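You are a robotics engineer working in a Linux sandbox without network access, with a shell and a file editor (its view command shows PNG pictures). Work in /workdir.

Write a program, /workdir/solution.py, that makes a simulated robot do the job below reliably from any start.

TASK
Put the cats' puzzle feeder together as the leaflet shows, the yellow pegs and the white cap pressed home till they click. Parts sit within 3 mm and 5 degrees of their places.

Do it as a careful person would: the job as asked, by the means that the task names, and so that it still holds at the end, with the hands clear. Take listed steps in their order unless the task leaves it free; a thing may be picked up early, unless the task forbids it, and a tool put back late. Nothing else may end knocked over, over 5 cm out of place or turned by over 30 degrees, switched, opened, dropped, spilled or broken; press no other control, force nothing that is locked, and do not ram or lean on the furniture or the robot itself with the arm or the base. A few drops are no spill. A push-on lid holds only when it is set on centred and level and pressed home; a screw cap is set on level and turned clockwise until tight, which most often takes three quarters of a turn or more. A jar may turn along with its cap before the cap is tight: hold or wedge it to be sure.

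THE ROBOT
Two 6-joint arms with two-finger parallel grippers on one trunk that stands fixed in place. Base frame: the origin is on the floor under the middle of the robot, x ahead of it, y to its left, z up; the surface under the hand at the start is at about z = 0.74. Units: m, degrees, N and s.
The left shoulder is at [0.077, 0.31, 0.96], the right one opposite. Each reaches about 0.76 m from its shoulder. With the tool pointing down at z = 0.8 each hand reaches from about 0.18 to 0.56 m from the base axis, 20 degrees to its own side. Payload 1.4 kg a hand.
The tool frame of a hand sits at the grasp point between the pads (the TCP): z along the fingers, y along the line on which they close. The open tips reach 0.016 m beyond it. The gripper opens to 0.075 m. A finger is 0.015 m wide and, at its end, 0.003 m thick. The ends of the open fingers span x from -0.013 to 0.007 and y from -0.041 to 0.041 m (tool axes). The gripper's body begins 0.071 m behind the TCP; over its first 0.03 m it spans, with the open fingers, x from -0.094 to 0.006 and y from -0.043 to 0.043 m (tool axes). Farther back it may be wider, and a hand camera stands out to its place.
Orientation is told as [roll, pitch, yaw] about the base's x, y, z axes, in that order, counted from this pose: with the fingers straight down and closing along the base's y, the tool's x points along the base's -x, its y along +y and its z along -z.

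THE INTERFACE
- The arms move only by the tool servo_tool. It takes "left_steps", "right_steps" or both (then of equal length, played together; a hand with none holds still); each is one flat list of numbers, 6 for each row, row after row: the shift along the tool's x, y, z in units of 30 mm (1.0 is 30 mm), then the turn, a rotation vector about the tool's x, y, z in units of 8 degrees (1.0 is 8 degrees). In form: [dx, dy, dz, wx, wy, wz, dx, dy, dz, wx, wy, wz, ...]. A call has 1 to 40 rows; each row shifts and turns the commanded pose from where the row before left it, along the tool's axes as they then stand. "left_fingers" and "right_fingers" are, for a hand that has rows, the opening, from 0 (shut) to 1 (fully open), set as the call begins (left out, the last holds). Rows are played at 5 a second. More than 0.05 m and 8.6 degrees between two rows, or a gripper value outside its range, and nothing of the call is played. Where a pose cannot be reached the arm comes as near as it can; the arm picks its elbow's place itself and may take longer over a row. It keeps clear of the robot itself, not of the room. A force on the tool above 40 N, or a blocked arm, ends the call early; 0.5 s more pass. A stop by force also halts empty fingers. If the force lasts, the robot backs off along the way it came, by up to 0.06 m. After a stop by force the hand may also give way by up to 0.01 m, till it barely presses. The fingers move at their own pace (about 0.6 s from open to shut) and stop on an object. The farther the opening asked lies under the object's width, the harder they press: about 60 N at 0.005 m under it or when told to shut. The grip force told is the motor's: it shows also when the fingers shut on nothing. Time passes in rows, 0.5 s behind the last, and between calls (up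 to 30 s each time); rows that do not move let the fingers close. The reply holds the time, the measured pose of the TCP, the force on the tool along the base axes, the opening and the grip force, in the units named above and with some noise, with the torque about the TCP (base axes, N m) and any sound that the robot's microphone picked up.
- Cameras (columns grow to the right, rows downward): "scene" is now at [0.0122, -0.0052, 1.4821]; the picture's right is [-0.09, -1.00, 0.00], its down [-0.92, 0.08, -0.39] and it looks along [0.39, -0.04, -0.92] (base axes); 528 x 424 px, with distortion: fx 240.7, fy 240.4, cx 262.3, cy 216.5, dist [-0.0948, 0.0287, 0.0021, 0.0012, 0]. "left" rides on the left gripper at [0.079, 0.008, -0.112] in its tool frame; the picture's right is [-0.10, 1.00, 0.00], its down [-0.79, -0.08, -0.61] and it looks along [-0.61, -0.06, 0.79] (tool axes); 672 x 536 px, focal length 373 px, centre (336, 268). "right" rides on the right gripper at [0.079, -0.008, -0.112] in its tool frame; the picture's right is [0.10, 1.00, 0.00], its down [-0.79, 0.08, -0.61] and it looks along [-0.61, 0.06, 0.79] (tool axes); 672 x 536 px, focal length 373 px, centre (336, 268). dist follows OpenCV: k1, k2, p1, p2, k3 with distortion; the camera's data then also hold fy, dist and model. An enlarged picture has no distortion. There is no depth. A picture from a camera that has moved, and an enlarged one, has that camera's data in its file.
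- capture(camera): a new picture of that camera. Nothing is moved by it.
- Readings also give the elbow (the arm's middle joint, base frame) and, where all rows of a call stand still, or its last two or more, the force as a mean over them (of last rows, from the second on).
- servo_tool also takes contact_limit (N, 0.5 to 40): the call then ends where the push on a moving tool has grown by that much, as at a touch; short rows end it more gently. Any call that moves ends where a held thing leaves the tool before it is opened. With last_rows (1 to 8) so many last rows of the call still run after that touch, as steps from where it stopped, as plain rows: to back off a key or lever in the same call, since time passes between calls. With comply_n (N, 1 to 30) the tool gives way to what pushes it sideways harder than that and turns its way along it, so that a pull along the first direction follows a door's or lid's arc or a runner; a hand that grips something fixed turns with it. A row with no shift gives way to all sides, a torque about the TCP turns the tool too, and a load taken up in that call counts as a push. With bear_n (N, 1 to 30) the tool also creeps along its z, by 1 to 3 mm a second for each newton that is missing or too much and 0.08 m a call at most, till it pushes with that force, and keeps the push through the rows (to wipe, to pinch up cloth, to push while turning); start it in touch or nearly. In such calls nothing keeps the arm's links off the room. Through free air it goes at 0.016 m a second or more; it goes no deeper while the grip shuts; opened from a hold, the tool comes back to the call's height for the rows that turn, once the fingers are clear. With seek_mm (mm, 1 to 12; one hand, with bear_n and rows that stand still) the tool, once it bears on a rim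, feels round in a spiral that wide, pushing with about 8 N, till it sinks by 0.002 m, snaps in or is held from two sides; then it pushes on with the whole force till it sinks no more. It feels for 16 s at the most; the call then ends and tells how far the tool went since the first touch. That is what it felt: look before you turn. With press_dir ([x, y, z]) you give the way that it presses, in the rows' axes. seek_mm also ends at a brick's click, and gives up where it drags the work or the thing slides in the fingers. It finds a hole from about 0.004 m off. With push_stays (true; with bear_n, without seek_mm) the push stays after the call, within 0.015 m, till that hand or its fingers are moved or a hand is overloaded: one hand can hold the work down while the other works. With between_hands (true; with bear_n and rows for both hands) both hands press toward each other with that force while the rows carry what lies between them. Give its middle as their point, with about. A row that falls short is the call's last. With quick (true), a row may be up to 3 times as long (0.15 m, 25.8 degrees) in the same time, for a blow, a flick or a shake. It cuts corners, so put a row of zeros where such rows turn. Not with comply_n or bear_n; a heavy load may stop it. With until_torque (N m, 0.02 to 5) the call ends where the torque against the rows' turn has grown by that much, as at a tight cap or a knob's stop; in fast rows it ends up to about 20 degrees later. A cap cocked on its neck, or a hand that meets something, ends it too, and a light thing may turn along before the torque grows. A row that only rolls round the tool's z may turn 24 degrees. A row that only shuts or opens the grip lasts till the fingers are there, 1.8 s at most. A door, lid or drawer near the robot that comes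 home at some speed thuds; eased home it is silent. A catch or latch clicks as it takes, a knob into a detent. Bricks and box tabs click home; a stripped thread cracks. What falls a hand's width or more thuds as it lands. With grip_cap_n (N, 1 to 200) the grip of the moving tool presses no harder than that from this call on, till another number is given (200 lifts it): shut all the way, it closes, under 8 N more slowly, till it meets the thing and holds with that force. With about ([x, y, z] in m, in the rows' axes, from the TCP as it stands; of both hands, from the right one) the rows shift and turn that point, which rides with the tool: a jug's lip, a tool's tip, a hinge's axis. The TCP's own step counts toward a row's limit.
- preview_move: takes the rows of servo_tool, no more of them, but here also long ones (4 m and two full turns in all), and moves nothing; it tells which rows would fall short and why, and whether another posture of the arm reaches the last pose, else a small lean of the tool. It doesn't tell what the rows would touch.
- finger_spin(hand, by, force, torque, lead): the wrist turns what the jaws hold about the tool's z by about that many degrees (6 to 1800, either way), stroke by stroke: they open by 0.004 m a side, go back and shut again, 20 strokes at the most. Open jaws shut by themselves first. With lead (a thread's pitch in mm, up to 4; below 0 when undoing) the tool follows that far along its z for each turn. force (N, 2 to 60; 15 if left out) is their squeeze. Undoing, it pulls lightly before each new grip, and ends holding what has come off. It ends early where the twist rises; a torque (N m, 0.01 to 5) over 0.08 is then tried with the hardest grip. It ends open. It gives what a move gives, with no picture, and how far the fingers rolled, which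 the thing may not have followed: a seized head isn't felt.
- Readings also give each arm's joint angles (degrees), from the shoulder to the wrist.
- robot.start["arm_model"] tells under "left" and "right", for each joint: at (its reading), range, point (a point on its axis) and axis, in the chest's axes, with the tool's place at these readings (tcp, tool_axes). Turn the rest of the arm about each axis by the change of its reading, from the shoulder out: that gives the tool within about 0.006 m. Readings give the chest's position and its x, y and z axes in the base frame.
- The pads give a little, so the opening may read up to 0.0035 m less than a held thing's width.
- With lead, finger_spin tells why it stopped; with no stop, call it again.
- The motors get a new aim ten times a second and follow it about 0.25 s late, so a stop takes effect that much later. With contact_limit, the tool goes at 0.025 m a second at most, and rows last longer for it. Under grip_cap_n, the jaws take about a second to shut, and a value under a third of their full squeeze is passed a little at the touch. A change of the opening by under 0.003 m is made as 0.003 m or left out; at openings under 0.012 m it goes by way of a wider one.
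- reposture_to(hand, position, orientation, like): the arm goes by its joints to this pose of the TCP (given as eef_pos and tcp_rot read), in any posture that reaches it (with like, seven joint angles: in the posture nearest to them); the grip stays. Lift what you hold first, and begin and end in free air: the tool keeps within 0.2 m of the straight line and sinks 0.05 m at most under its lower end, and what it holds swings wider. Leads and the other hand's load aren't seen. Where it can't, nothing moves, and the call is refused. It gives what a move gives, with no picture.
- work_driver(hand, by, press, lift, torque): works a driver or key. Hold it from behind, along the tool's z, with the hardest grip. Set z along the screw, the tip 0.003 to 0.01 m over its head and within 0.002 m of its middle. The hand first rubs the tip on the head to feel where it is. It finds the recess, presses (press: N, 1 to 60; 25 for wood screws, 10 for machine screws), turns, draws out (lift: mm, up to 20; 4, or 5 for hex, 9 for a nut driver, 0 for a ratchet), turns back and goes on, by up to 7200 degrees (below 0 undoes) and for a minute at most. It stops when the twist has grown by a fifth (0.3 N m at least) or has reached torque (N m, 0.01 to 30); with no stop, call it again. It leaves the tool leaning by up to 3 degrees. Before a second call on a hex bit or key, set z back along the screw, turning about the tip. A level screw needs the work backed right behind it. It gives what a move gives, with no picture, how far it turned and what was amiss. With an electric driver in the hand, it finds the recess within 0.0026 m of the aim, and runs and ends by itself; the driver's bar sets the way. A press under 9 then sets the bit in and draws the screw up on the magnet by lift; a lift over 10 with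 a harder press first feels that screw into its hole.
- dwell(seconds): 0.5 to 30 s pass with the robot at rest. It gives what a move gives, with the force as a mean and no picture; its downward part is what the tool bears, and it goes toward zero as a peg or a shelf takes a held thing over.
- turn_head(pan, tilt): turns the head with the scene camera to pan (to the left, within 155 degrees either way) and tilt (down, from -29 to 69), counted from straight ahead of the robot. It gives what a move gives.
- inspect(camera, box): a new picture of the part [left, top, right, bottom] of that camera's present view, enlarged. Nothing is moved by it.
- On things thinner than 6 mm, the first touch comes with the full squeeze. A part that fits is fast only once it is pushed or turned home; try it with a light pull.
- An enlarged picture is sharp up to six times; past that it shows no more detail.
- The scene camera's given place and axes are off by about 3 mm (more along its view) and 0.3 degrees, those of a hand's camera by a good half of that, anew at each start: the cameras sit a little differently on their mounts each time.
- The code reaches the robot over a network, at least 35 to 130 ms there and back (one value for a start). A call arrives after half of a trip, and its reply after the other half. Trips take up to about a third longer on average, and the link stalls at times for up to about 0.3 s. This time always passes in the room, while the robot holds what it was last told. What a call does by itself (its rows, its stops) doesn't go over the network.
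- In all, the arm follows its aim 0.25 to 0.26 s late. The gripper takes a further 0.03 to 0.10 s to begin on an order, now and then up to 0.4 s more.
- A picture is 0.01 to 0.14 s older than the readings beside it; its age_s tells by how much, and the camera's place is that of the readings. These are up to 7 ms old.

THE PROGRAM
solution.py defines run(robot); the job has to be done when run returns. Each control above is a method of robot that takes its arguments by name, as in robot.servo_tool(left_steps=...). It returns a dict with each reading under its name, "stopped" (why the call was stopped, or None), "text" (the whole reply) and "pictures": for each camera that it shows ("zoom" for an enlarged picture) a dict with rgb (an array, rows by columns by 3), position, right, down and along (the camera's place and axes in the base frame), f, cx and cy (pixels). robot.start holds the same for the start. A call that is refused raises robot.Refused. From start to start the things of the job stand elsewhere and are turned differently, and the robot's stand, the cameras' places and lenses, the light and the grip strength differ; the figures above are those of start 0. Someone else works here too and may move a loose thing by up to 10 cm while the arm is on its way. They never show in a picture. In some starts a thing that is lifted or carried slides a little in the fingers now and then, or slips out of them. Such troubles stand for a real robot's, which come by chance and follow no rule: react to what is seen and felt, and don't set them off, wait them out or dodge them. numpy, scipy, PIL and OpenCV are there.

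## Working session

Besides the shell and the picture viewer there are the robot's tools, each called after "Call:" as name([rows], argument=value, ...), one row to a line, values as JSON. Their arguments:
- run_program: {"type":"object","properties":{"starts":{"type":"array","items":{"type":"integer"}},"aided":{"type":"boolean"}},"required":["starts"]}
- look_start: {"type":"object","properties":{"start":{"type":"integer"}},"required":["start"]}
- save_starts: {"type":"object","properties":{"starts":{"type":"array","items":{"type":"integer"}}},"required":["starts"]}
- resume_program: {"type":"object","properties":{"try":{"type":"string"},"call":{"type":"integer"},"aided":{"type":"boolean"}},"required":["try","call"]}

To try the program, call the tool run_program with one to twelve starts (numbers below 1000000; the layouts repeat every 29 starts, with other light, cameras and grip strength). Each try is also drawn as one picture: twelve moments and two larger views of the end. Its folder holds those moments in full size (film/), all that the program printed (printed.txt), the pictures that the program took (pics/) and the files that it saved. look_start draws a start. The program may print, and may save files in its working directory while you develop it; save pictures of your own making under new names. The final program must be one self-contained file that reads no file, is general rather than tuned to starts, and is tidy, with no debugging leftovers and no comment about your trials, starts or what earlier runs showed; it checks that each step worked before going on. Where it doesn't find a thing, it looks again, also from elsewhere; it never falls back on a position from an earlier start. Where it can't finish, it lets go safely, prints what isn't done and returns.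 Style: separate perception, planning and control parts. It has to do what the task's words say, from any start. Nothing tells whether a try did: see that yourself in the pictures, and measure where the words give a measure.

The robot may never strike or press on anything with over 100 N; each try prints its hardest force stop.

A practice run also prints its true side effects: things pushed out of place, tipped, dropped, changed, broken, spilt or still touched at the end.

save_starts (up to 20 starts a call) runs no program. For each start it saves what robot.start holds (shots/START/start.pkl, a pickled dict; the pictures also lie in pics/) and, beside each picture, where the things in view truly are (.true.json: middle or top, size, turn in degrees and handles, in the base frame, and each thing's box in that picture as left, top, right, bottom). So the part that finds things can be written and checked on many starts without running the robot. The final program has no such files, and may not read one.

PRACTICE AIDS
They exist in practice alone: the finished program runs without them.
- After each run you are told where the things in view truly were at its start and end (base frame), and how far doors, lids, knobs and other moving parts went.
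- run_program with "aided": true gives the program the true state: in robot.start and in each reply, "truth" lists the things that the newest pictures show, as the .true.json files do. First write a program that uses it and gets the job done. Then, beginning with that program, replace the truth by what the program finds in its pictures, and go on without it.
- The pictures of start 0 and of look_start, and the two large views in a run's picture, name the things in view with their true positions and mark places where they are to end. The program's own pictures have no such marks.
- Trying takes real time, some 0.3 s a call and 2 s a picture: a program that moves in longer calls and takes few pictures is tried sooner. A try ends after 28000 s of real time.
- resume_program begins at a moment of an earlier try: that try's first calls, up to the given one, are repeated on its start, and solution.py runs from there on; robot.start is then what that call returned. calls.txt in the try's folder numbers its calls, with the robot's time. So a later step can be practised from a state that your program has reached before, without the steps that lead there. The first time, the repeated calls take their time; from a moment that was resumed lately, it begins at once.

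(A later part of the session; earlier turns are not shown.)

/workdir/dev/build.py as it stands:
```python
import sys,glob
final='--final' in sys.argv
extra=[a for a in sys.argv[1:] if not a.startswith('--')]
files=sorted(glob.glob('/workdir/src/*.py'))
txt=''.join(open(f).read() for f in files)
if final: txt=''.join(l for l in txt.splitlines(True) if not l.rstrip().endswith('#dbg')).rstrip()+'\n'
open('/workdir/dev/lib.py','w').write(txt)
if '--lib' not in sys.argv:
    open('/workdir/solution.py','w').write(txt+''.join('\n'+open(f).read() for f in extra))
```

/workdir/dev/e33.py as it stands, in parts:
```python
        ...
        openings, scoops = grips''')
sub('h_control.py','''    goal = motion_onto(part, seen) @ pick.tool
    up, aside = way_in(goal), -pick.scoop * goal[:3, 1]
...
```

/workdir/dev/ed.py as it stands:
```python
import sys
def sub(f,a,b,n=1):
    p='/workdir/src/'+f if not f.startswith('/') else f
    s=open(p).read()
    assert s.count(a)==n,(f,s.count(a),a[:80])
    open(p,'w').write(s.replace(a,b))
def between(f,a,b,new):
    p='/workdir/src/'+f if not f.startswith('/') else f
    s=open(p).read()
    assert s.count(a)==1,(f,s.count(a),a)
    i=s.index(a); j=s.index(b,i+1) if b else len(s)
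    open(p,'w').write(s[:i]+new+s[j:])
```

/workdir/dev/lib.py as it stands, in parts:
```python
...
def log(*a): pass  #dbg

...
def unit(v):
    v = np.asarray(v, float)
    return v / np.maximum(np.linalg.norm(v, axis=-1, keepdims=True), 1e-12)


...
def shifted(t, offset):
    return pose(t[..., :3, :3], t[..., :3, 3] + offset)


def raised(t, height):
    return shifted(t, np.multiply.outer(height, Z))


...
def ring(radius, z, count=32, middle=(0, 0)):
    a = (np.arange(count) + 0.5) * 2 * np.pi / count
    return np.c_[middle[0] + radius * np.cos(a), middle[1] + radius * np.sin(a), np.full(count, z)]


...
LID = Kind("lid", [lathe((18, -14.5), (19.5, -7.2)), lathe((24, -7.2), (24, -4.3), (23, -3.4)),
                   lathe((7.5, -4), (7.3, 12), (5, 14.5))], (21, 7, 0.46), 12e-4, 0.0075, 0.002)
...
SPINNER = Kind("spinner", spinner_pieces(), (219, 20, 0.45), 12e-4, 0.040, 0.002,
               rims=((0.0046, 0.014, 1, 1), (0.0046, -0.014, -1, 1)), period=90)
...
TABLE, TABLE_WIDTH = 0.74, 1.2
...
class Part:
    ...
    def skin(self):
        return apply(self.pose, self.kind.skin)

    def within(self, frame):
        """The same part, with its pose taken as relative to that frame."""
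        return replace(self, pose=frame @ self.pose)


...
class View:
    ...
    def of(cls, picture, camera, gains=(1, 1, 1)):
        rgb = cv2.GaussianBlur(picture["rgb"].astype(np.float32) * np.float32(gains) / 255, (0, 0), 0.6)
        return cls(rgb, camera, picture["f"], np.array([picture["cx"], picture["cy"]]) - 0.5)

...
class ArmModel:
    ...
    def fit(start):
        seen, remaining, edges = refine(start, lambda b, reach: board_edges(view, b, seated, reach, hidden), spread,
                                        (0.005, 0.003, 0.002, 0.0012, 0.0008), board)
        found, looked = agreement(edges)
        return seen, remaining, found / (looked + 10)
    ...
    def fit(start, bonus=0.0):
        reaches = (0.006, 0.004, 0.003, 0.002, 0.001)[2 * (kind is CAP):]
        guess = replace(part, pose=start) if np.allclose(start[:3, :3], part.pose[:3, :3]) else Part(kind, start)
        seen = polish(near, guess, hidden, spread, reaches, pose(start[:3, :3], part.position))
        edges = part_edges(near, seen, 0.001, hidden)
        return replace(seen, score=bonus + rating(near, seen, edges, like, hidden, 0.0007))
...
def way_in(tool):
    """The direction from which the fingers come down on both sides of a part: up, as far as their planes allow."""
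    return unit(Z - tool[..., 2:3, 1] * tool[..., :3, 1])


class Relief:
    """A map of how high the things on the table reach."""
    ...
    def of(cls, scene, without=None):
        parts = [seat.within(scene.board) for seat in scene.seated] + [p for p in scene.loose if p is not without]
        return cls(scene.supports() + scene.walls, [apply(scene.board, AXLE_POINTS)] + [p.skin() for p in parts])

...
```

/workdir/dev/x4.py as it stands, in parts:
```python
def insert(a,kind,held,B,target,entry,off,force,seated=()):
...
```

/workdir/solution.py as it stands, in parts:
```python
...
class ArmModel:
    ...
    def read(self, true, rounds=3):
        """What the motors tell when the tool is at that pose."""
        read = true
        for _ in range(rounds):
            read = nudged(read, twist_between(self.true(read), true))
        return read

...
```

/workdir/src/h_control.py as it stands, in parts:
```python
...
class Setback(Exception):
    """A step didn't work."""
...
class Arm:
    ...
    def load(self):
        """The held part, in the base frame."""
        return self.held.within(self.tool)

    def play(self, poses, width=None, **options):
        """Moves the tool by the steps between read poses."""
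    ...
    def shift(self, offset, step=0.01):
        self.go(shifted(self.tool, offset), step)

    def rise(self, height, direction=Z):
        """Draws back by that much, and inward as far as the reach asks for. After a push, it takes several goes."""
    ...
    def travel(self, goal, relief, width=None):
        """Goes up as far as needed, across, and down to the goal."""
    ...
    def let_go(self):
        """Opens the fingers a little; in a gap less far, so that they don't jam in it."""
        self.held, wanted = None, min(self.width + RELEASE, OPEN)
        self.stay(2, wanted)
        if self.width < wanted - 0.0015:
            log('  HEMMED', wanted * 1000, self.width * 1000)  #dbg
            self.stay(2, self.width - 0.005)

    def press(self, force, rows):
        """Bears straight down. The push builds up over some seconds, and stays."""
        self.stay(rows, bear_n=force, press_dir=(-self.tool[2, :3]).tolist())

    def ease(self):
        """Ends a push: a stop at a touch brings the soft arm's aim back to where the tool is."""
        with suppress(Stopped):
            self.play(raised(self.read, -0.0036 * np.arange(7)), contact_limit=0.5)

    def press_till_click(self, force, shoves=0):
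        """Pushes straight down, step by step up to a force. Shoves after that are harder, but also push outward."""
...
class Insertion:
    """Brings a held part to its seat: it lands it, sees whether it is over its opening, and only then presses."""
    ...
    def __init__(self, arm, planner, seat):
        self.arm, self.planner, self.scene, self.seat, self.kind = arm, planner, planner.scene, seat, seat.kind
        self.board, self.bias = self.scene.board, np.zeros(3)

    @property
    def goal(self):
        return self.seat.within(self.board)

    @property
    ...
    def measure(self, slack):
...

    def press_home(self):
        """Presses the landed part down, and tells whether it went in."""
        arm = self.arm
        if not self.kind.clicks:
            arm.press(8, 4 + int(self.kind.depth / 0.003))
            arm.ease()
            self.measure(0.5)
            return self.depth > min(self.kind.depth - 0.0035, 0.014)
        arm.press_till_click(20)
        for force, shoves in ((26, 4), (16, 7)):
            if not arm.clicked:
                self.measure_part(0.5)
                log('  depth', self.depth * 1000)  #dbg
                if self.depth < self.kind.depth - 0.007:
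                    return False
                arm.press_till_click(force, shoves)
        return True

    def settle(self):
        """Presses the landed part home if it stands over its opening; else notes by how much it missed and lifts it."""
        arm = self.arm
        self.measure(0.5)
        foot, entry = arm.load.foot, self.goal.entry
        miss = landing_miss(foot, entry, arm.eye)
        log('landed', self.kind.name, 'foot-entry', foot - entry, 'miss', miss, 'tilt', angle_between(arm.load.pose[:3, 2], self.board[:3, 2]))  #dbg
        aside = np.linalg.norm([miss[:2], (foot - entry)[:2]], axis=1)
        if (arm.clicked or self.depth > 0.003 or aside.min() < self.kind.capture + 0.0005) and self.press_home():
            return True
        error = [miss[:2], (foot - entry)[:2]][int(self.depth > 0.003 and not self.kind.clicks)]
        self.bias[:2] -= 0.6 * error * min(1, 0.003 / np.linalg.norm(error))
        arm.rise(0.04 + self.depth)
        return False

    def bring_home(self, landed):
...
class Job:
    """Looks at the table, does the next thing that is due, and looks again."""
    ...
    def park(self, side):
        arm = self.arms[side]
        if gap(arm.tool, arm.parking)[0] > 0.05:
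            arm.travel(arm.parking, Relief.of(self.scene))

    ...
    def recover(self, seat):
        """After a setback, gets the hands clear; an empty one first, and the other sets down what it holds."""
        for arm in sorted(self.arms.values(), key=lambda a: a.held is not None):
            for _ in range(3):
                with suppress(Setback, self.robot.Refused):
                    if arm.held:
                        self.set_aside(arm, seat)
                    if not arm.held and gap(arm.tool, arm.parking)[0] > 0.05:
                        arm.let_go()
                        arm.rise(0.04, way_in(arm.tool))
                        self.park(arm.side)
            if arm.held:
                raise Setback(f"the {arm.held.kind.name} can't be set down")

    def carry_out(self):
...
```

View /workdir/v/m.png

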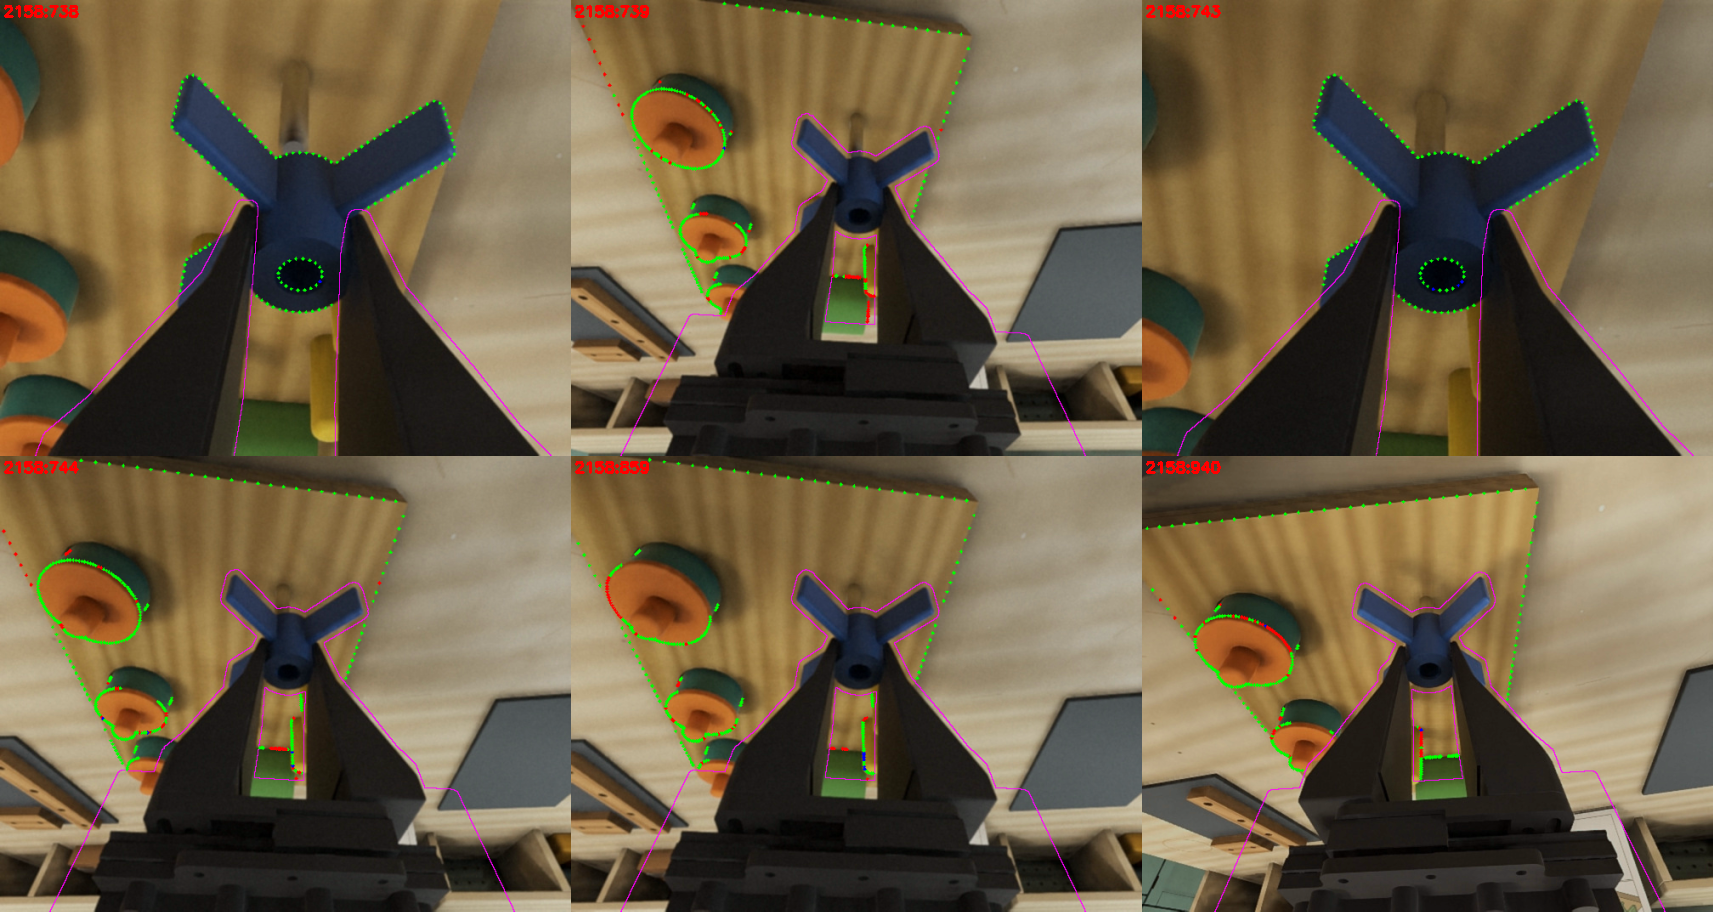

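```bash
cd /workdir && cat > dev/ls.py <<'E'
import glob,re,collections,numpy as np,sys
C=collections.defaultdict(collections.Counter)
num=lambda s:[float(x) for x in re.findall(r'-?\d+\.\d+',s)]
for l in sorted(glob.glob('/workdir/runs/0%s_start*/log.txt'%(sys.argv[1] if len(sys.argv)>1 else '4[2-9]'))):
    cur=[]
    for x in open(l):
        if 'landed ' in x and 'foot-entry' in x: cur.append(x)
        if 'SURVEY' in x and cur:
            k=cur[0].split()[2]; C[k][len(cur)]+=1
            if len(cur)>=4: print(l[14:27],cur[0].split()[0],k,' '.join('(%.1f %.1f|%.1f)'%(num(c)[3],num(c)[4],num(c)[2]) for c in cur))
            cur=[]
for k,c in C.items(): print(k,sorted(c.items()))
E
python3 dev/ls.py; grep -n "^def landing_miss" -A8 src/*.py; sed -n '/^CUP = /,/^PEG/p' src/c_things.py
```

```text
042_start2023 156 cup (-1.7 2.8|-3.8) (-1.5 1.5|-3.9) (-1.4 1.3|-3.8) (-1.4 1.0|-3.7) (3.1 -2.9|-0.1) (-6.3 5.1|-13.8)
042_start2026 574 peg (-0.9 2.3|-2.6) (0.9 -1.9|-2.2) (1.3 3.2|-3.2) (-1.9 3.0|-3.9) (-1.7 3.0|-3.7) (-0.8 3.3|-5.7)
043_start2056 168 cup (-3.3 -1.1|-3.9) (-1.2 -1.1|-4.0) (-1.0 -0.9|-4.0) (3.4 1.8|-0.2) (-6.3 -2.2|-13.8) (-6.6 -2.6|-13.9)
045_start2108 487 peg (-1.3 0.8|-5.4) (-2.2 0.8|-5.3) (-3.8 1.7|-5.1) (-3.1 1.7|-5.2) (-3.6 1.7|-5.1) (-2.3 2.0|-5.2) (-3.9 1.4|-5.0) (-3.8 2.2|-5.1)
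046_start2143 232 lid (-3.9 3.7|-7.4) (-2.7 3.9|-7.3) (-3.1 3.9|-7.3) (-3.1 3.8|-7.6)
047_start2147 502 peg (-1.5 -1.1|-1.8) (1.1 2.4|-2.1) (-2.7 -1.7|-1.8) (1.6 2.3|-1.8) (-1.4 1.5|-4.4)
047_start2153 193 cup (-0.1 2.3|-3.8) (-0.3 3.3|-4.1) (-0.6 2.0|-4.1) (-1.4 1.7|-4.1) (1.4 -3.9|-0.2) (-3.9 8.6|-14.1)
047_start2155 91 cup (-3.2 1.5|-4.4) (-2.8 1.3|-4.0) (-3.0 1.5|-4.3) (-11.2 6.6|-14.0)
048_start2158 744 spinner (0.5 0.3|1.2) (0.6 -0.4|1.2) (0.7 -0.2|0.9) (-0.0 -0.1|0.7) (-0.3 0.2|0.7) (-1.0 0.7|0.4) (0.2 0.1|0.8) (0.9 0.1|0.9)
048_start2161 385 cup (-1.6 4.0|-6.9) (-0.0 2.5|-4.8) (0.8 0.4|-3.9) (1.4 -2.5|-2.5)
048_start2162 220 cup (-2.3 -2.8|-3.9) (-0.0 -3.3|-4.1) (-1.1 -1.8|-3.9) (-3.5 -9.2|-13.9)
cup [(1, 201), (2, 17), (3, 5), (4, 3), (6, 3)]
lid [(1, 212), (2, 12), (3, 1), (4, 1)]
tunnel [(1, 67), (2, 8), (3, 2)]
peg [(1, 268), (2, 27), (3, 2), (5, 1), (6, 1), (8, 1)]
spinner [(1, 51), (2, 19), (3, 3), (8, 1)]
cap [(1, 73), (2, 1)]
src/g_planning.py:274:def landing_miss(foot, entry, eye):
src/g_planning.py-275-    """How far beside its entry a part's foot stands, going by the line of sight on which it was seen."""
src/g_planning.py-276-    return (foot + (foot - eye) * (entry[2] - foot[2]) / (foot[2] - eye[2])) - entry
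src/g_planning.py-277-
src/g_planning.py-278-
src/g_planning.py-279-# ======================================================================================================================
src/g_planning.py-280-# Planning: how a part gets to its seat
src/g_planning.py-281-# ======================================================================================================================
src/g_planning.py-282-
CUP = Kind("cup", [lathe((21.5, -18), (23, -16.5), (23, 18))], (180, 22, 0.42), 16e-4, 0.014, 0.002,
           rims=((0.0197, 0.018, 1, 1),))
LID = Kind("lid", [lathe((18, -14.5), (19.5, -7.2)), lathe((24, -7.2), (24, -4.3), (23, -3.4)),
                   lathe((7.5, -4), (7.3, 12), (5, 14.5))], (21, 7, 0.46), 12e-4, 0.0075, 0.002)
TUNNEL = Kind("tunnel", tunnel_pieces(), (102, 28, 0.35), 12e-4, 0.012, 0.002, period=180)
PEG = Kind("peg", [lathe((3.3, -29), (4.5, -27), (4.5, -17)), lathe((8, -17), (7.2, 26.8), (5.2, 29))],
```

```bash
cd /workdir && grep -n "^def ring" -A5 src/*.py && python3 - <<'E'
import sys; sys.path.insert(0,'dev')
from ed import *
sub('h_control.py','''        self.board, self.bias = self.scene.board, np.zeros(3)

    @property
    def goal(self):
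        return self.seat.within(self.board)
''','''        self.board = self.scene.board
        self.bias = np.zeros(3)  # makes up for how the arm lands
        self.probe = np.zeros(3)  # where the opening isn't found as measured, it is felt for round about
        self.probes = itertools.cycle([self.probe, self.probe, *ring(0.002, 0, 5)])

    @property
    def goal(self):
        return self.seat.within(shifted(self.board, self.probe))
''')
sub('h_control.py','''        arm.rise(0.04 + self.depth)
        return False
''','''        if self.depth < 0.001:
            self.probe = next(self.probes)
        arm.rise(0.04 + self.depth)
        return False
''')
E
cp dev/dbg.py dev/dbg_bias.py && cat >> dev/dbg_bias.py <<'E'
_m=Insertion.measure
def _mm(s,slack):
    _m(s,slack)
    if s.kind is SPINNER: s.board=shifted(s.board,np.array([0.0015,0.0026,0]))
Insertion.measure=_mm
E
python3 dev/build.py dev/dbg_bias.py
```

```text
src/c_things.py:5:def ring(radius, z, count=32, middle=(0, 0)):
src/c_things.py-6-    a = (np.arange(count) + 0.5) * 2 * np.pi / count
src/c_things.py-7-    return np.c_[middle[0] + radius * np.cos(a), middle[1] + radius * np.sin(a), np.full(count, z)]
src/c_things.py-8-
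src/c_things.py-9-
src/c_things.py-10-def lathe(*profile, middle=(0, 0), count=32):
```

Call:
run_program(starts=[2159,2149])

```text
start 2159: the program ran to its end; ended at 877 s after 842 calls; force stops 1, the hardest at 40 N; side effects: none; picture: runs/049_start2159/film.png
truly, at the start (base frame, m): puzzle board middle [0.434, 0.07, 0.773], turned -19.0 degrees; treat cup middle [0.39, 0.264, 0.758], turned -81.0 degrees; cup lid middle [0.273, 0.347, 0.754], turned 131.0 degrees; treat cup middle [0.541, 0.355, 0.764], turned 27.0 degrees; cup lid middle [0.541, 0.451, 0.76], turned -120.0 degrees; treat cup middle [0.613, 0.335, 0.764], turned -90.0 degrees; cup lid middle [0.613, 0.417, 0.76], turned -90.0 degrees; paw tunnel middle [0.617, -0.395, 0.767], turned 163.0 degrees; paddle spinner middle [0.522, -0.286, 0.76], turned -114.0 degrees; puzzle peg middle [0.442, -0.287, 0.753], turned 38.0 degrees; puzzle peg middle [0.671, -0.263, 0.747], turned 2.0 degrees; puzzle peg middle [0.586, -0.208, 0.753], turned -89.0 degrees; puzzle peg middle [0.448, -0.357, 0.753], turned -64.0 degrees; axle cap middle [0.435, -0.32, 0.755], turned 0.0 degrees; cup board middle [0.53, 0.375, 0.743], turned -90.0 degrees; spinner board middle [0.53, -0.285, 0.75], turned -90.0 degrees
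truly, at the end (base frame, m): puzzle board middle [0.404, 0.043, 0.773], turned -6.0 degrees; treat cup middle [0.41, 0.098, 0.77], turned -100.0 degrees; cup lid middle [0.41, 0.099, 0.795], turned 37.0 degrees; treat cup middle [0.499, 0.089, 0.77], turned -12.0 degrees; cup lid middle [0.499, 0.089, 0.795], turned -165.0 degrees; treat cup middle [0.32, 0.107, 0.77], turned -124.0 degrees; cup lid middle [0.319, 0.107, 0.795], turned -170.0 degrees; paw tunnel middle [0.3, 0.006, 0.784], turned -7.0 degrees; paddle spinner middle [0.497, -0.013, 0.78], turned -51.0 degrees; puzzle peg middle [0.426, 0.018, 0.783], turned 28.0 degrees; puzzle peg middle [0.374, 0.024, 0.783], turned 79.0 degrees; puzzle peg middle [0.369, -0.028, 0.783], turned 21.0 degrees; puzzle peg middle [0.421, -0.033, 0.783], turned -36.0 degrees; axle cap middle [0.497, -0.013, 0.805], turned 80.0 degrees
Setback: the right arm doesn't reach that far
Setback: the right arm doesn't reach that far
The feeder is put together.

start 2149: the program ran to its end; ended at 783 s after 757 calls; force stops 0; side effects: none; picture: runs/049_start2149/film.png
truly, at the start (base frame, m): puzzle board middle [0.434, 0.001, 0.773], turned -66.0 degrees; treat cup middle [0.457, 0.268, 0.764], turned -33.0 degrees; cup lid middle [0.349, 0.322, 0.754], turned 110.0 degrees; treat cup middle [0.53, 0.285, 0.764], turned -90.0 degrees; cup lid middle [0.501, 0.362, 0.76], turned 71.0 degrees; treat cup middle [0.613, 0.285, 0.764], turned -90.0 degrees; cup lid middle [0.6, 0.411, 0.759], turned 24.0 degrees; paw tunnel middle [0.614, -0.417, 0.773], turned -82.0 degrees; paddle spinner middle [0.485, -0.405, 0.76], turned -172.0 degrees; puzzle peg middle [0.388, -0.25, 0.747], turned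 -156.0 degrees; puzzle peg middle [0.5, -0.283, 0.777], turned 0.0 degrees; puzzle peg middle [0.558, -0.392, 0.753], turned 153.0 degrees; puzzle peg middle [0.579, -0.308, 0.753], turned 80.0 degrees; axle cap middle [0.283, -0.367, 0.749], turned 23.0 degrees; spinner board middle [0.53, -0.335, 0.75], turned -90.0 degrees; cup board middle [0.53, 0.325, 0.743], turned -90.0 degrees
truly, at the end (base frame, m): puzzle board middle [0.411, 0.016, 0.773], turned -51.0 degrees; treat cup middle [0.455, 0.051, 0.77], turned -54.0 degrees; cup lid middle [0.513, -0.019, 0.795], turned 72.0 degrees; treat cup middle [0.398, 0.121, 0.77], turned -110.0 degrees; cup lid middle [0.455, 0.051, 0.795], turned 29.0 degrees; treat cup middle [0.512, -0.019, 0.77], turned -140.0 degrees; cup lid middle [0.398, 0.121, 0.795], turned -104.0 degrees; paw tunnel middle [0.311, 0.064, 0.784], turned -51.0 degrees; paddle spinner middle [0.436, -0.089, 0.78], turned -96.0 degrees; puzzle peg middle [0.369, -0.049, 0.783], turned -106.0 degrees; puzzle peg middle [0.409, -0.016, 0.783], turned 35.0 degrees; puzzle peg middle [0.377, 0.025, 0.783], turned -110.0 degrees; puzzle peg middle [0.336, -0.008, 0.783], turned 103.0 degrees; axle cap middle [0.437, -0.089, 0.805], turned 107.0 degrees
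Setback: the right fingers shut to 0.0000 m instead of 0.0160 m
Setback: the fingers have landed on something beside the peg
The feeder is put together.
```

```bash
cd /workdir && for s in 2159 2149; do echo == $s; sed -n '/PICK spinner/,$p' runs/049_start$s/log.txt | grep -E "PICK|ONWARD|landed|SETBACK|finish|!" | cut -c1-170; done; grep -B8 -A3 "reach that far" runs/049_start2159/log.txt | cut -c1-150
```

```text
== 2159
736 PICK spinner [520.0 -279.6 760.6] t 0.78 merit -0.05 right r0.46 tilt29 spin20 lean11 m41 el103 (0, 0, 9, 0, 9, 0, 8, 30, 45) w22+14 scoop0
746 ONWARD Seating -0.12 right r0.52 tilt30 spin51 lean25 m25 el72 [493.6 -19.8 794.7]
761 landed spinner foot-entry [4.3 2.1 -0.5] miss [4.2 1.3 0.0] tilt 1.09
777 landed spinner foot-entry [-1.2 -0.4 -17.3] miss [-2.6 -26.9 0.0] tilt 0.61
787 finish spinner [0.1 1.9 -0.7] 0.90
797 PICK cap [433.6 -315.7 755.8] t 5.37 merit -0.03 right r0.37 tilt25 spin-2 lean-4 m50 el125 (0, 0, 4, 0, 9, 0, 11, 20, 0) w18+14 scoop0
806 ONWARD Seating -0.19 right r0.51 tilt26 spin41 lean18 m24 el70 [492.4 -21.6 815.3]
820 landed cap foot-entry [0.9 0.3 -8.7] miss [-2.1 -12.8 0.0] tilt 0.98
829     ! ['heard: snap'] None
== 2149
674 PICK spinner [491.7 -395.1 760.4] t 0.63 merit -0.02 right r0.44 tilt10 spin-24 lean-3 m30 el83 (0, 0, 9, 0, 9, 0, 8, 10, 45) w22+14 scoop0
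686 ONWARD Seating -0.01 right r0.43 tilt10 spin9 lean2 m32 el87 [431.2 -89.9 794.2]
700 landed spinner foot-entry [0.3 -0.8 -15.8] miss [-8.8 -9.6 0.0] tilt 0.77
709 finish spinner [1.3 1.3 -0.9] 0.88
719 PICK cap [280.6 -363.7 749.5] t 2.69 merit -0.04 right r0.23 tilt13 spin-38 lean-8 m28 el147 (0, 0, 4, 0, 9, 0, 11, 10, 0) w18+14 scoop0
731 ONWARD Seating -0.00 right r0.42 tilt15 spin-1 lean-0 m36 el93 [426.3 -91.9 819.7]
744 landed cap foot-entry [-0.2 0.4 -8.5] miss [-7.4 -4.3 0.0] tilt 0.38
745     ! ['heard: snap'] None
339   let go z 68.94
342   board [0.1 0.5 -0.2 | -0.0 0.0 0.0] share 0.84
343   check lid [-2.1 0.2 0.2] turn 0.59 score 0.89
343 finish lid [-2.1 0.2 0.2] 0.89
352 SURVEY real 473 cpu 81 sim 360 [401.5 42.0] -5.87 seated 6 loose 7 trays 4
352 PICK tunnel [615.6 -395.5 765.5] t 22.22 merit -1.61 right r0.56 tilt30 spin-9 lean20 m13 el48 (0, 0, 25, 0, 9, 0, 8, 20, 0) w56+14 scoop0
355   part tunnel [12.9 16.0 -1.0] turn 2.82 score 1.08
355   learn True [12.9 16.0 -1.0] sigma [5.3 5.6 4.1] chi 12.64
355 SETBACK the right arm doesn't reach that far
356   let go z 103.16
366 SURVEY real 496 cpu 88 sim 381 [401.5 42.0] -5.87 seated 6 loose 7 trays 4
366 PICK tunnel [616.4 -396.0 764.5] t 22.13 merit -2.10 right r0.56 tilt42 spin65 lean39 m14 el50 (0, 0, -3, 9, 0, 0, 8, 20, 0) w53+14 scoop0
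370   part tunnel [5.0 3.9 -1.4] turn 2.47 score 0.87
370   learn False [5.0 3.9 -1.4] sigma [4.2 4.4 3.9] chi 2.33
370 SETBACK the right arm doesn't reach that far
371   let go z 66.89
381 SURVEY real 522 cpu 94 sim 405 [401.5 42.0] -5.87 seated 6 loose 7 trays 4
381 PICK tunnel [615.6 -395.5 765.5] t 22.23 merit -2.24 right r0.56 tilt32 spin-105 lean31 m13 el52 (0, -14, -3, 9, 0, 0, 8, -10, 0) w53+14 scoop0
```

```bash
cd /workdir && sed -n '/^BOARD_HALF/,/^def finger/p' src/c_things.py | head -50; cat > dev/fs.py <<'E'
import glob,re,collections,numpy as np,sys
C=collections.defaultdict(list)
num=lambda s:[float(x) for x in re.findall(r'-?\d+\.\d+',s)]
for l in sorted(glob.glob('/workdir/runs/0%s_start*/log.txt'%(sys.argv[1] if len(sys.argv)>1 else '4[2-8]'))):
    yaw=0
    for x in open(l):
        if 'SURVEY' in x and 'none' not in x: n=num(x); bx=np.array(n[:2]); yaw=np.radians(n[2]); R=np.array([[np.cos(yaw),np.sin(yaw)],[-np.sin(yaw),np.cos(yaw)]])
        if 'ONWARD Seating' in x: seat=R@(np.array(num(x)[-3:-1])-bx)
        if ' finish ' in x:
            v=num(x); k=x.split()[2]; C['finish',k,int(round(seat[0]/90)) if k in('cup','lid') else 0].append([*(R@v[:2]),v[2]])
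        if 'landed ' in x and 'foot-entry' in x:
            v=num(x); k=x.split()[2]
            if v[2]<-7.5: C['landed',k,(int(seat[0]>0),int(seat[1]>-48)) if k=='peg' else 0].append([*(R@v[:2]),v[2]])
for k,c in sorted(C.items()): c=np.array(c); print(k,len(c),np.median(c,0).round(2),c.std(0).round(2))
E
python3 dev/fs.py
```

```text
BOARD_HALF, BOARD_TOP = np.array([0.15, 0.10]), 0.026
WELLS = [(-0.09, 0.055), (0.0, 0.055), (0.09, 0.055)]
PEG_HOLES = [(-0.028, -0.022), (0.024, -0.022), (-0.028, -0.074), (0.024, -0.074)]
TUNNEL_HOLES = [(-0.1215, -0.048), (-0.0785, -0.048)]
AXLE = (0.098, -0.048)
WELL_RADIUS, PEG_HOLE_RADIUS, TUNNEL_HOLE_RADIUS = 0.0237, 0.00475, 0.00395
AXLE_PIECE = lathe((4, 26), (4, 65), (3, 66), middle=AXLE, count=16)
BOARD_PIECE = box_corners((*-BOARD_HALF, 0), (*BOARD_HALF, BOARD_TOP))

TABLE, TABLE_WIDTH = 0.74, 1.2

# The trays that the parts come on; the larger one bears a rack for the pegs and a stand for the tunnel.
CUP_TRAY = [block((-125, -80, 0), (125, 80, 6))]
SPINNER_TRAY = [block((-125, -85, 0), (125, 85, 6)), block((-110, 37, 6), (110, 65, 20)),
                block((50, -72, 6), (110, 2, 20))]


@dataclass(eq=False)
class Part:
    """A part at a pose."""
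    kind: Kind
    pose: np.ndarray
    score: float = 1.0
    sunk: float = -1.0  # how much of its foot is hidden in a hole
    shaded: bool = False  # between the fingers, none of its faces is bright

    @property
    def position(self):
        return self.pose[:3, 3]

    @property
    def tilt(self):
        return angle_between(self.pose[:3, 2], Z)

    @property
    def on_pins(self):
        """Whether it is so upright that its pins will stand in holes."""
        return self.kind in (PEG, TUNNEL) and self.tilt < 15

    @property
    def foot(self):
        return apply(self.pose, self.kind.bottom * Z)

    @property
    def entry(self):
        """Where the foot of a part that is seated so begins to go in."""
        return self.foot + self.kind.depth * Z

    def pieces(self):
        return [apply(self.pose, piece) for piece in self.kind.pieces]
('finish', 'cup', -1) 75 [ 0.22 -0.09  0.2 ] [0.81 0.72 0.32]
('finish', 'cup', 0) 75 [ 0.14 -0.07  0.2 ] [0.89 0.69 0.25]
('finish', 'cup', 1) 75 [-0.27 -0.08  0.2 ] [0.9  0.61 0.4 ]
('finish', 'lid', -1) 75 [-0.48 -0.11 -0.4 ] [0.93 0.88 0.35]
('finish', 'lid', 0) 75 [-0.05  0.11 -0.7 ] [0.96 0.75 0.39]
('finish', 'lid', 1) 75 [-0.23  0.23 -0.3 ] [0.92 0.86 0.64]
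('finish', 'spinner', 0) 73 [ 0.03  1.92 -0.4 ] [0.57 0.48 0.51]
('finish', 'tunnel', 0) 75 [ 0.03 -0.03  0.2 ] [0.51 0.47 0.56]
('landed', 'cap', 0) 57 [ 0.19 -0.11 -8.8 ] [0.48 0.45 0.45]
('landed', 'cup', 0) 227 [ -0.15  -0.08 -14.  ] [0.81 0.68 0.73]
('landed', 'lid', 0) 123 [-0.63 -0.37 -7.8 ] [1.7  1.3  0.32]
('landed', 'peg', (1, 1)) 1 [ 0.65  0.5  -9.3 ] [0. 0. 0.]
('landed', 'spinner', 0) 63 [ -0.02   1.57 -15.2 ] [0.66 0.62 2.47]
('landed', 'tunnel', 0) 66 [  0.13  -0.26 -11.3 ] [0.66 0.7  0.48]
```

```bash
cd /workdir && sed -i 's/if v\[2\]<-7.5:/if v[2]<(-4.5 if k=="peg" else -7.5):/' dev/fs.py && python3 dev/fs.py | grep peg; python3 - <<'E'
import sys; sys.path.insert(0,'dev')
from ed import *
sub('c_things.py','AXLE = (0.098, -0.048)','AXLE = (0.098, -0.046)')
E
grep -n "AXLE" src/*.py; python3 - <<'E'
import numpy as np
# board (x,y,yaw), pegs from the end truth of recent tries
D=[((.363,-.022,-179),[(.391,.001),(.338,.051),(.39,.053),(.339,-.001)],(.264,.021)),((.43,.038,-34),[(.409,-.037),(.366,-.008),(.438,.007),(.395,.036)],(.486,-.054)),
((.381,.004,115),[(.459,.009),(.438,.057),(.39,.035),(.412,-.013)],(.381,.112)),((.413,.016,-51),[(.37,-.049),(.41,-.017),(.378,.024),(.337,-.009)],(.438,-.09)),
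((.413,.047,-10),[(.433,.022),(.382,.031),(.424,-.03),(.372,-.02)],(.502,-.015)),((.329,.018,130),[(.404,.044),(.33,.051),(.364,.011),(.37,.084)],(.301,.123)),
((.363,-.035,99),[(.39,-.059),(.441,-.05),(.432,.001),(.381,-.007)],(.393,.069)),((.355,-.048,-92),[(.334,-.019),(.281,-.069),(.282,-.017),(.333,-.071)],(.306,-.144)),
((.404,.043,-6),[(.426,.018),(.374,.024),(.369,-.028),(.42,-.033)],(.497,-.013)),((.335,.016,111),[(.414,.017),(.395,.065),(.366,-.002),(.347,.047)],(.342,.124))]
P=[];S=[]
for (x,y,a),pg,sp in D:
    a=np.radians(a);R=np.array([[np.cos(a),np.sin(a)],[-np.sin(a),np.cos(a)]])
    q=(np.array(pg)-(x,y))@R.T; P.append(sorted(q.tolist(),key=lambda p:(p[0]>0,p[1]>-.048))); S.append(R@(np.array(sp)-(x,y)))
print((np.mean(P,0)*1000).round(1).tolist(),(np.mean(S,0)*1000).round(1))
E
```

```text
('landed', 'peg', (0, 0)) 75 [ 0.58 -0.18 -5.  ] [0.96 1.11 0.43]
('landed', 'peg', (0, 1)) 93 [-0.58 -0.2  -5.  ] [0.89 0.88 0.48]
('landed', 'peg', (1, 1)) 8 [ 0.62 -0.24 -5.  ] [0.85 1.04 1.44]
src/c_things.py:86:AXLE = (0.098, -0.046)
src/c_things.py:88:AXLE_PIECE = lathe((4, 26), (4, 65), (3, 66), middle=AXLE, count=16)
src/c_things.py:148:         + seats(PEG, PEG_HOLES, 0.043) + seats(SPINNER, [AXLE], 0.0405, 45) + seats(CAP, [AXLE], 0.065))
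src/e_finding.py:109:        hidden |= view.cover([apply(board, AXLE_PIECE)], 3)
src/e_finding.py:383:        return [apply(self.board, AXLE_PIECE)] + [p for seat in self.seated for p in seat.within(self.board).pieces()]
src/g_planning.py:9:AXLE_POINTS = surface_points([AXLE_PIECE], 0.003)
src/g_planning.py:49:        return cls(scene.supports() + scene.walls, [apply(scene.board, AXLE_POINTS)] + [p.skin() for p in parts])
src/g_planning.py:569:    handles = [((*AXLE, 0.046), 0.008, ALL_ROUND, 40)] if is_free(AXLE, seated) else []
[[-28.0, -74.0], [-28.1, -22.0], [24.0, -73.8], [24.2, -21.8]] [ 98.1 -45.7]
```

```bash
cd /workdir; python3 dev/build.py --final && wc -l solution.py && awk 'length>120{print FILENAME":"FNR": "length}' solution.py; python3 - <<'E'
import ast,re,collections
s=open('/workdir/solution.py').read(); t=ast.parse(s)
words=collections.Counter(re.findall(r'[A-Za-z_]\w*',s))
for n in ast.walk(t):
    if isinstance(n,(ast.FunctionDef,ast.ClassDef)) and words[n.name]<2 and not n.name.startswith('__'): print('unused def',n.name)
    if isinstance(n,ast.Assign):
        for x in n.targets:
            for y in ast.walk(x):
                if isinstance(y,ast.Name) and words[y.id]<2: print('unused name',y.id,n.lineno)
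    if isinstance(n,(ast.Import,ast.ImportFrom)):
        for a in n.names:
            if words[(a.asname or a.name).split('.')[0]]<2: print('unused import',a.name)
    if isinstance(n,ast.FunctionDef):
        loads={y.id for y in ast.walk(n) if isinstance(y,ast.Name) and isinstance(y.ctx,ast.Load)}
        for a in n.args.args:
            if a.arg not in loads and a.arg not in('self','cls'): print('unused arg',n.name,a.arg)
        for y in ast.walk(n):
            if isinstance(y,ast.Name) and isinstance(y.ctx,ast.Store) and y.id not in loads and y.id!='_': print('unused local',n.name,y.id)
E
grep -nEi "dbg|log\(|open\(|pickle|truth|trial|earlier|\brun [0-9]|start [0-9]|layout|TODO|print\(" solution.py | grep -v "np.log" ; sed -n 1,40p solution.py; grep -n "^# [A-Z]" solution.py | grep -E "Perception|Planning|Control|Geometry|robot|things" | cut -c1-110
```

```text
2769 solution.py
solution.py:1158: 121
2756:                print("Setback:", trouble)
2766:        print("Stopped:", trouble)
2768:    print("Not seated: " + ", ".join(f"{count} x {name}" for name, count in missing.items()) if missing else
"""Puts the cats' puzzle feeder together with two arms.

The file has five parts: geometry, models (robot and things), perception, planning and control.
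Poses are 4 x 4 matrices, or stacks of them, in the base frame; lengths are in metres and angles in degrees.
"""
import itertools
from collections import Counter
from contextlib import suppress
from dataclasses import dataclass, replace

import cv2
import numpy as np
from scipy.ndimage import gaussian_filter1d, map_coordinates
from scipy.spatial import ConvexHull, KDTree
from scipy.spatial.transform import Rotation

# ======================================================================================================================
# Geometry
# ======================================================================================================================

X, Y, Z = np.eye(3)


def unit(v):
    v = np.asarray(v, float)
    return v / np.maximum(np.linalg.norm(v, axis=-1, keepdims=True), 1e-12)


def turn(rotvec):
    """The rotation matrix of a rotation vector (radians)."""
    return Rotation.from_rotvec(rotvec).as_matrix()


def rot(axis, degrees):
    return turn(np.multiply.outer(np.radians(degrees), unit(axis)))


def rotvec_of(rotation):
    return Rotation.from_matrix(rotation).as_rotvec()

18:# Geometry
120:# Models: the robot
413:# Perception: pictures, colours and edges
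758:# Perception: finding the board, the trays and the parts
1233:# Perception: what the hands' cameras tell
1441:# Planning: room to move
1602:# Planning: grips
1719:# Planning: how a part gets to its seat
1979:# Planning: the order of work, and drawing the board near
2088:# Control: the head and the arms
2359:# Control: the steps of the job
2598:# Control: the job
```

```bash
cd /workdir && sed -n 1150,1232p solution.py; grep -n "  # \|^ *# [A-Za-z]" solution.py | grep -v "^[0-9]*:# \(Perception\|Planning\|Control\|Models\|Geometry\)" | sed 's/.*# /# /' | cut -c1-130
```

```text
        return [seat for seat in empty if seat.kind is empty[0].kind]

    def parts(self, kind):
        return [part for part in self.loose if part.kind is kind]

    def corrected(self, part, seen, moved):
        """A loose part as a hand has seen it since, brought to rest on what is under it.

        Unless it has moved, it is on the head's line of sight, since only that tells where it is among the other things.
        """
        way, floor = (Z, TABLE) if moved else (self.eye - part.position, part.skin()[:, 2].min())
        found = replace(seen, pose=pose(seen.pose[:3, :3], seen.position if moved else part.position))
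        for _ in range(2):
            points = np.vstack([found.position, found.skin()])
            heights = height_of(points, self.supports())
            sunk = np.max(np.maximum(np.minimum(heights, heights[0]), floor) - points[:, 2])
            found.pose = shifted(found.pose, (sunk - found.kind.depth * found.on_pins) * way / way[2])
        return found

    def standing_in(self, seat):
        """The loose part that stands in a seat without having been pressed home, or None."""
        place = seat.within(self.board)
        return next((part for part in self.parts(seat.kind) if np.linalg.norm(part.position - place.position) < 0.011
                     and turn_apart(part.kind, part.pose, place.pose) < 12), None)


def still_seated(view, board, seated, loose):
    """The seated parts, less those that aren't seen in their seats while one too many of their kind lies about."""
    surplus = Counter(part.kind for part in loose if part.score > 0.75)
    surplus.subtract(seat.kind for seat in SEATS if seat not in seated)
    colours, present, nearer = hsv(view.rgb), [], view.cover([])
    for seat in sorted(seated, key=lambda s: np.linalg.norm(s.within(board).position - view.eye)):
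        shown = view.cover(seat.within(board).pieces()) & ~nearer
        capped = any(np.allclose(other.position[:2], seat.position[:2]) for other in present)
        if capped or surplus[seat.kind] <= 0 or likeness(seat.kind, colours[:, shown]).sum() >= 0.3 * shown.sum():
            present.append(seat)
            nearer |= shown
    return [seat for seat in seated if seat in present]


def find_standing(view, scene, places, spread):
    """The parts that stand in these places."""
    parts, others = [], [seat.within(scene.board) for seat in scene.seated if seat.kind is not SPINNER]
    for place in places:
        if view.local(place.position)[2] < 0.05 or not view.inside(view.project(place.position), 30):
            continue
        near, _ = view.crop(place.position, place.kind.radius + 0.02)
        hidden = near.cover([piece for other in others for piece in other.pieces()
                             if near.local(other.position)[2] < near.local(place.position)[2]])
        seen, _, edges = refine(place.pose, lambda p, reach: part_edges(near, replace(place, pose=p), reach, hidden),
                                spread, (0.004, 0.003, 0.002, 0.0015))
        part = replace(place, pose=seen)
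        part.score = rating(near, part, edges, likeness(place.kind, hsv(near.rgb)), hidden, 0.0012)
        if part.score > 0.62:
            parts.append(part)
    return parts


def find_loose(view, scene, kinds, hidden):
    """The parts of these kinds that a picture shows and that aren't seated yet, the clearest first."""
    due = [seat.within(scene.board) for seat in scene.due()]
    found = find_standing(view, scene, due, spread_of((0.0012, 0.0012, 0.004), 2))
    if PEG in kinds:  # from afar, one that stands in the rack looks much like one that lies behind it
        found += find_standing(view, scene, scene.rack_places, spread_of((0.003, 0.003, 0.001), 1.5))
    ignored = hidden | scene.irrelevant(view) | view.cover([piece for part in found for piece in part.pieces()], 4)
    found += [part for part in find_parts(view, kinds, ignored, scene.supports()) if part.position[0] < SHELVES - 0.015]
    return sorted(found, key=lambda part: -part.score)


def survey(view, seated):
    """The scene in an overview of the table, or None if the board isn't found."""
    board = find_board(view, seated, view.cover([]))
    if board is None:
        return None
    scene = Scene(board, seated, [], *find_trays(view), find_walls(view), find_table(view), view.eye)
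    found = find_loose(view, scene, KINDS, view.cover([]))
    scene.seated = still_seated(view, board, seated, found)
    wanted = Counter(seat.kind for seat in SEATS if seat not in scene.seated)
    scene.loose = [part for kind in KINDS for part in [p for p in found if p.kind is kind][:wanted[kind]]]
    return scene


# ======================================================================================================================
# the tool's axes with the fingers straight down
# the elbow is kept this far from its stretched position
# when it is straighter than this, the arm swings for a while after a move
# when it is straighter than this, the joints' friction reads as a great force and stops the arm
# of the joints, in N m for each radian
# Slices through a finger: z, the span in x, and the inner and outer face's distance from the pad's plane.
# convex pieces
# hue, hue tolerance, least saturation; None for white
# the least area that it shows
# how far it goes in or on
# from how far off its chamfers lead it in
# circles: radius, height, facing up (1) or down (-1), darker (1) or lighter (-1) within
# the turn about z after which it looks the same; 0 for round parts
# The board's frame lies under its middle, with x along the row of wells.
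# The trays that the parts come on; the larger one bears a rack for the pegs and a stand for the tunnel.
# how much of its foot is hidden in a hole
# between the fingers, none of its faces is bright
# Where the parts end, in the board's frame and in the leaflet's order.
# in their tray's frame
# the table's wood under neutral light
# burnt-out pixels have lost their tint
# its glossy wall mirrors the wood
# in yellow light it takes the rack's hue, and stays stronger
# in the shade it turns toward orange, and stays stronger than any wood
# which of them bound the thing against its background
# how much they count in a fit
# pixels between the samples across an edge
# its sides take on the colour of what it stands on
# the last unknown: outlines that seem too fat
# the part of the table that is searched
# nothing beyond this x is within reach
# the grain of the plan view
# in glare
# the floor may be as bright
# the spinner may have turned
# or parts on it
# not propped up
# gleams on the other parts are white, too
# of SEATS
# from where it was surveyed
# from afar, one that stands in the rack looks much like one that lies behind it
# the masses that each joint bears
# by how much the fingers open to let go
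# the merit of what can't be done; what is easy has a merit near zero
# The hand's turns about a lying peg with which it reaches far across it.
# on the wall
# from the arch to the opposite foot
# How a part may be set down: what points up in its frame, by how much that may be off, and the turnovers still due.
# at need, its margins are given up
# where the other hand would grip
# Which hand usually seats each kind, and how far from its shoulder it does so with ease.
# the radius at which the board's friction acts against turning
# a shorter pull only strains the soft arm
# the part in the fingers, in the tool's frame
# whether a click was heard since the last grip
# from how far above its grip a hand first looks at a thing
# Where a finger stands on the ground, the hand has to follow it down as it closes.
# landing aslant, it would skid into the part and set it rolling
# a little too far in, the fingers shut on those of the other hand
# makes up for how the arm lands
# where the opening isn't found as measured, it is felt for round about
# the spinner tells best where the axle is
# for each seat
```

```bash
cd /workdir && python3 - <<'E'
import sys; sys.path.insert(0,'dev')
from ed import *
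sub('e_finding.py','''        Unless it has moved, it is on the head's line of sight, since only that tells where it is among the other things.
''','''        Unless it has moved, it stays on the head's line of sight, which tells best where it is among the other things.
''')
sub('h_control.py','''    def press(self, force, rows):
''','''    def lower_and_let_go(self):
        """Lowers the held part straight down till it touches, and leaves it there."""
        height = max(self.load.skin()[:, 2].min() - TABLE, 0)
        with suppress(Stopped):
            self.play(raised(self.read, -np.arange(0, height + 0.006, 0.004)), contact_limit=12)
        self.let_go()
        self.rise(0.05, way_in(self.tool))

    def press(self, force, rows):
''')
sub('h_control.py','''                raise Setback(f"the {arm.held.kind.name} can't be set down")
''','''                arm.lower_and_let_go()
                self.park(arm.side)
''')
E
cp dev/dbg.py dev/dbg_t.py && cat >> dev/dbg_t.py <<'E'
_co=Insertion.carry_out; _once=[1]
def _c(s,landed=False):
    if _once and s.kind is LID: _once.pop(); raise Setback('test')
    return _co(s,landed)
Insertion.carry_out=_c
_sa=Job.set_aside; _n=[0]
def _s(j,arm,seat):
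    _n[0]+=1
    if _n[0]<=3:
        arm.rise(0.05); arm.travel(arm.standby, Relief.of(j.scene)); return
    return _sa(j,arm,seat)
Job.set_aside=_s
E
python3 dev/build.py dev/dbg_t.py
```

```text
(no output)
```

Call:
run_program(starts=[2146])

```text
start 2146: the program ran to its end; ended at 902 s after 861 calls; force stops 0; side effects: none; picture: runs/050_start2146/film.png
truly, at the start (base frame, m): puzzle board middle [0.49, -0.049, 0.773], turned -135.0 degrees; treat cup middle [0.461, 0.209, 0.764], turned -170.0 degrees; cup lid middle [0.286, 0.275, 0.754], turned -71.0 degrees; treat cup middle [0.443, 0.411, 0.758], turned 97.0 degrees; cup lid middle [0.53, 0.317, 0.76], turned -90.0 degrees; treat cup middle [0.561, 0.416, 0.758], turned 158.0 degrees; cup lid middle [0.55, 0.248, 0.76], turned -10.0 degrees; paw tunnel middle [0.61, -0.42, 0.777], turned -90.0 degrees; paddle spinner middle [0.48, -0.457, 0.76], turned -135.0 degrees; puzzle peg middle [0.348, -0.347, 0.747], turned -165.0 degrees; puzzle peg middle [0.662, -0.327, 0.752], turned -74.0 degrees; puzzle peg middle [0.555, -0.393, 0.754], turned 95.0 degrees; puzzle peg middle [0.66, -0.359, 0.753], turned 56.0 degrees; axle cap middle [0.363, -0.426, 0.749], turned -146.0 degrees; cup board middle [0.53, 0.275, 0.743], turned -90.0 degrees; spinner board middle [0.53, -0.385, 0.75], turned -90.0 degrees
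truly, at the end (base frame, m): puzzle board middle [0.359, -0.014, 0.773], turned -175.0 degrees; treat cup middle [0.364, -0.07, 0.77], turned 145.0 degrees; cup lid middle [0.275, -0.078, 0.795], turned -93.0 degrees; treat cup middle [0.453, -0.063, 0.77], turned 51.0 degrees; cup lid middle [0.364, -0.071, 0.795], turned -154.0 degrees; treat cup middle [0.275, -0.078, 0.77], turned 34.0 degrees; cup lid middle [0.452, -0.063, 0.795], turned -86.0 degrees; paw tunnel middle [0.455, 0.041, 0.784], turned 5.0 degrees; paddle spinner middle [0.258, 0.023, 0.78], turned -130.0 degrees; puzzle peg middle [0.385, 0.01, 0.783], turned 160.0 degrees; puzzle peg middle [0.329, 0.058, 0.783], turned -142.0 degrees; puzzle peg middle [0.333, 0.006, 0.783], turned -38.0 degrees; puzzle peg middle [0.381, 0.062, 0.783], turned -161.0 degrees; axle cap middle [0.258, 0.024, 0.805], turned -53.0 degrees
Setback: the cup can't be seated as it is held
Setback: test
The feeder is put together.
```

```bash
cd /workdir && cp -r src src_bak_050 && python3 - <<'E'
import sys; sys.path.insert(0,'dev')
from ed import *
between('h_control.py','''    def press_home(self):''','''        arm.press_till_click(20)''','''    def slide_home(self):
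        """Presses down a part that has a loose fit. If it catches on the rim, it is nudged toward the middle."""
        arm = self.arm
        for _ in range(3):
            arm.press(8, 4 + int(self.kind.depth / 0.003))
            arm.ease()
            self.measure(0.5)
            log('  slid', self.arm.load.foot - self.goal.entry)  #dbg
            if not 0.003 < self.depth < self.least_depth:
                break
            arm.shift(0.0025 * unit((self.goal.entry - arm.load.foot) * (1, 1, 0)) + 0.001 * Z, 0.002)
        return self.depth > self.least_depth

    def press_home(self):
        """Presses the landed part down, and tells whether it went in."""
        arm = self.arm
        if not self.kind.clicks:
            return self.slide_home()
''')
sub('h_control.py','''        self.board = self.scene.board
        self.bias''','''        self.board, self.least_depth = self.scene.board, min(self.kind.depth - 0.0035, 0.014)
        self.bias''')
E
cp dev/dbg.py dev/dbg_t.py && cat >> dev/dbg_t.py <<'E'
_in=Insertion.__init__; _k=[0]
def _i(s,*a):
    _in(s,*a); _k[0]+=1
    s.bias=0.0027*np.array([np.cos(_k[0]*2.1),np.sin(_k[0]*2.1),0]); log('BIAS',s.bias)
Insertion.__init__=_i
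_ns=next_seat
def next_seat(scene):
    return None if len(scene.seated)>=3 else _ns(scene)
E
python3 dev/build.py dev/dbg_t.py
```

```text
(no output)
```

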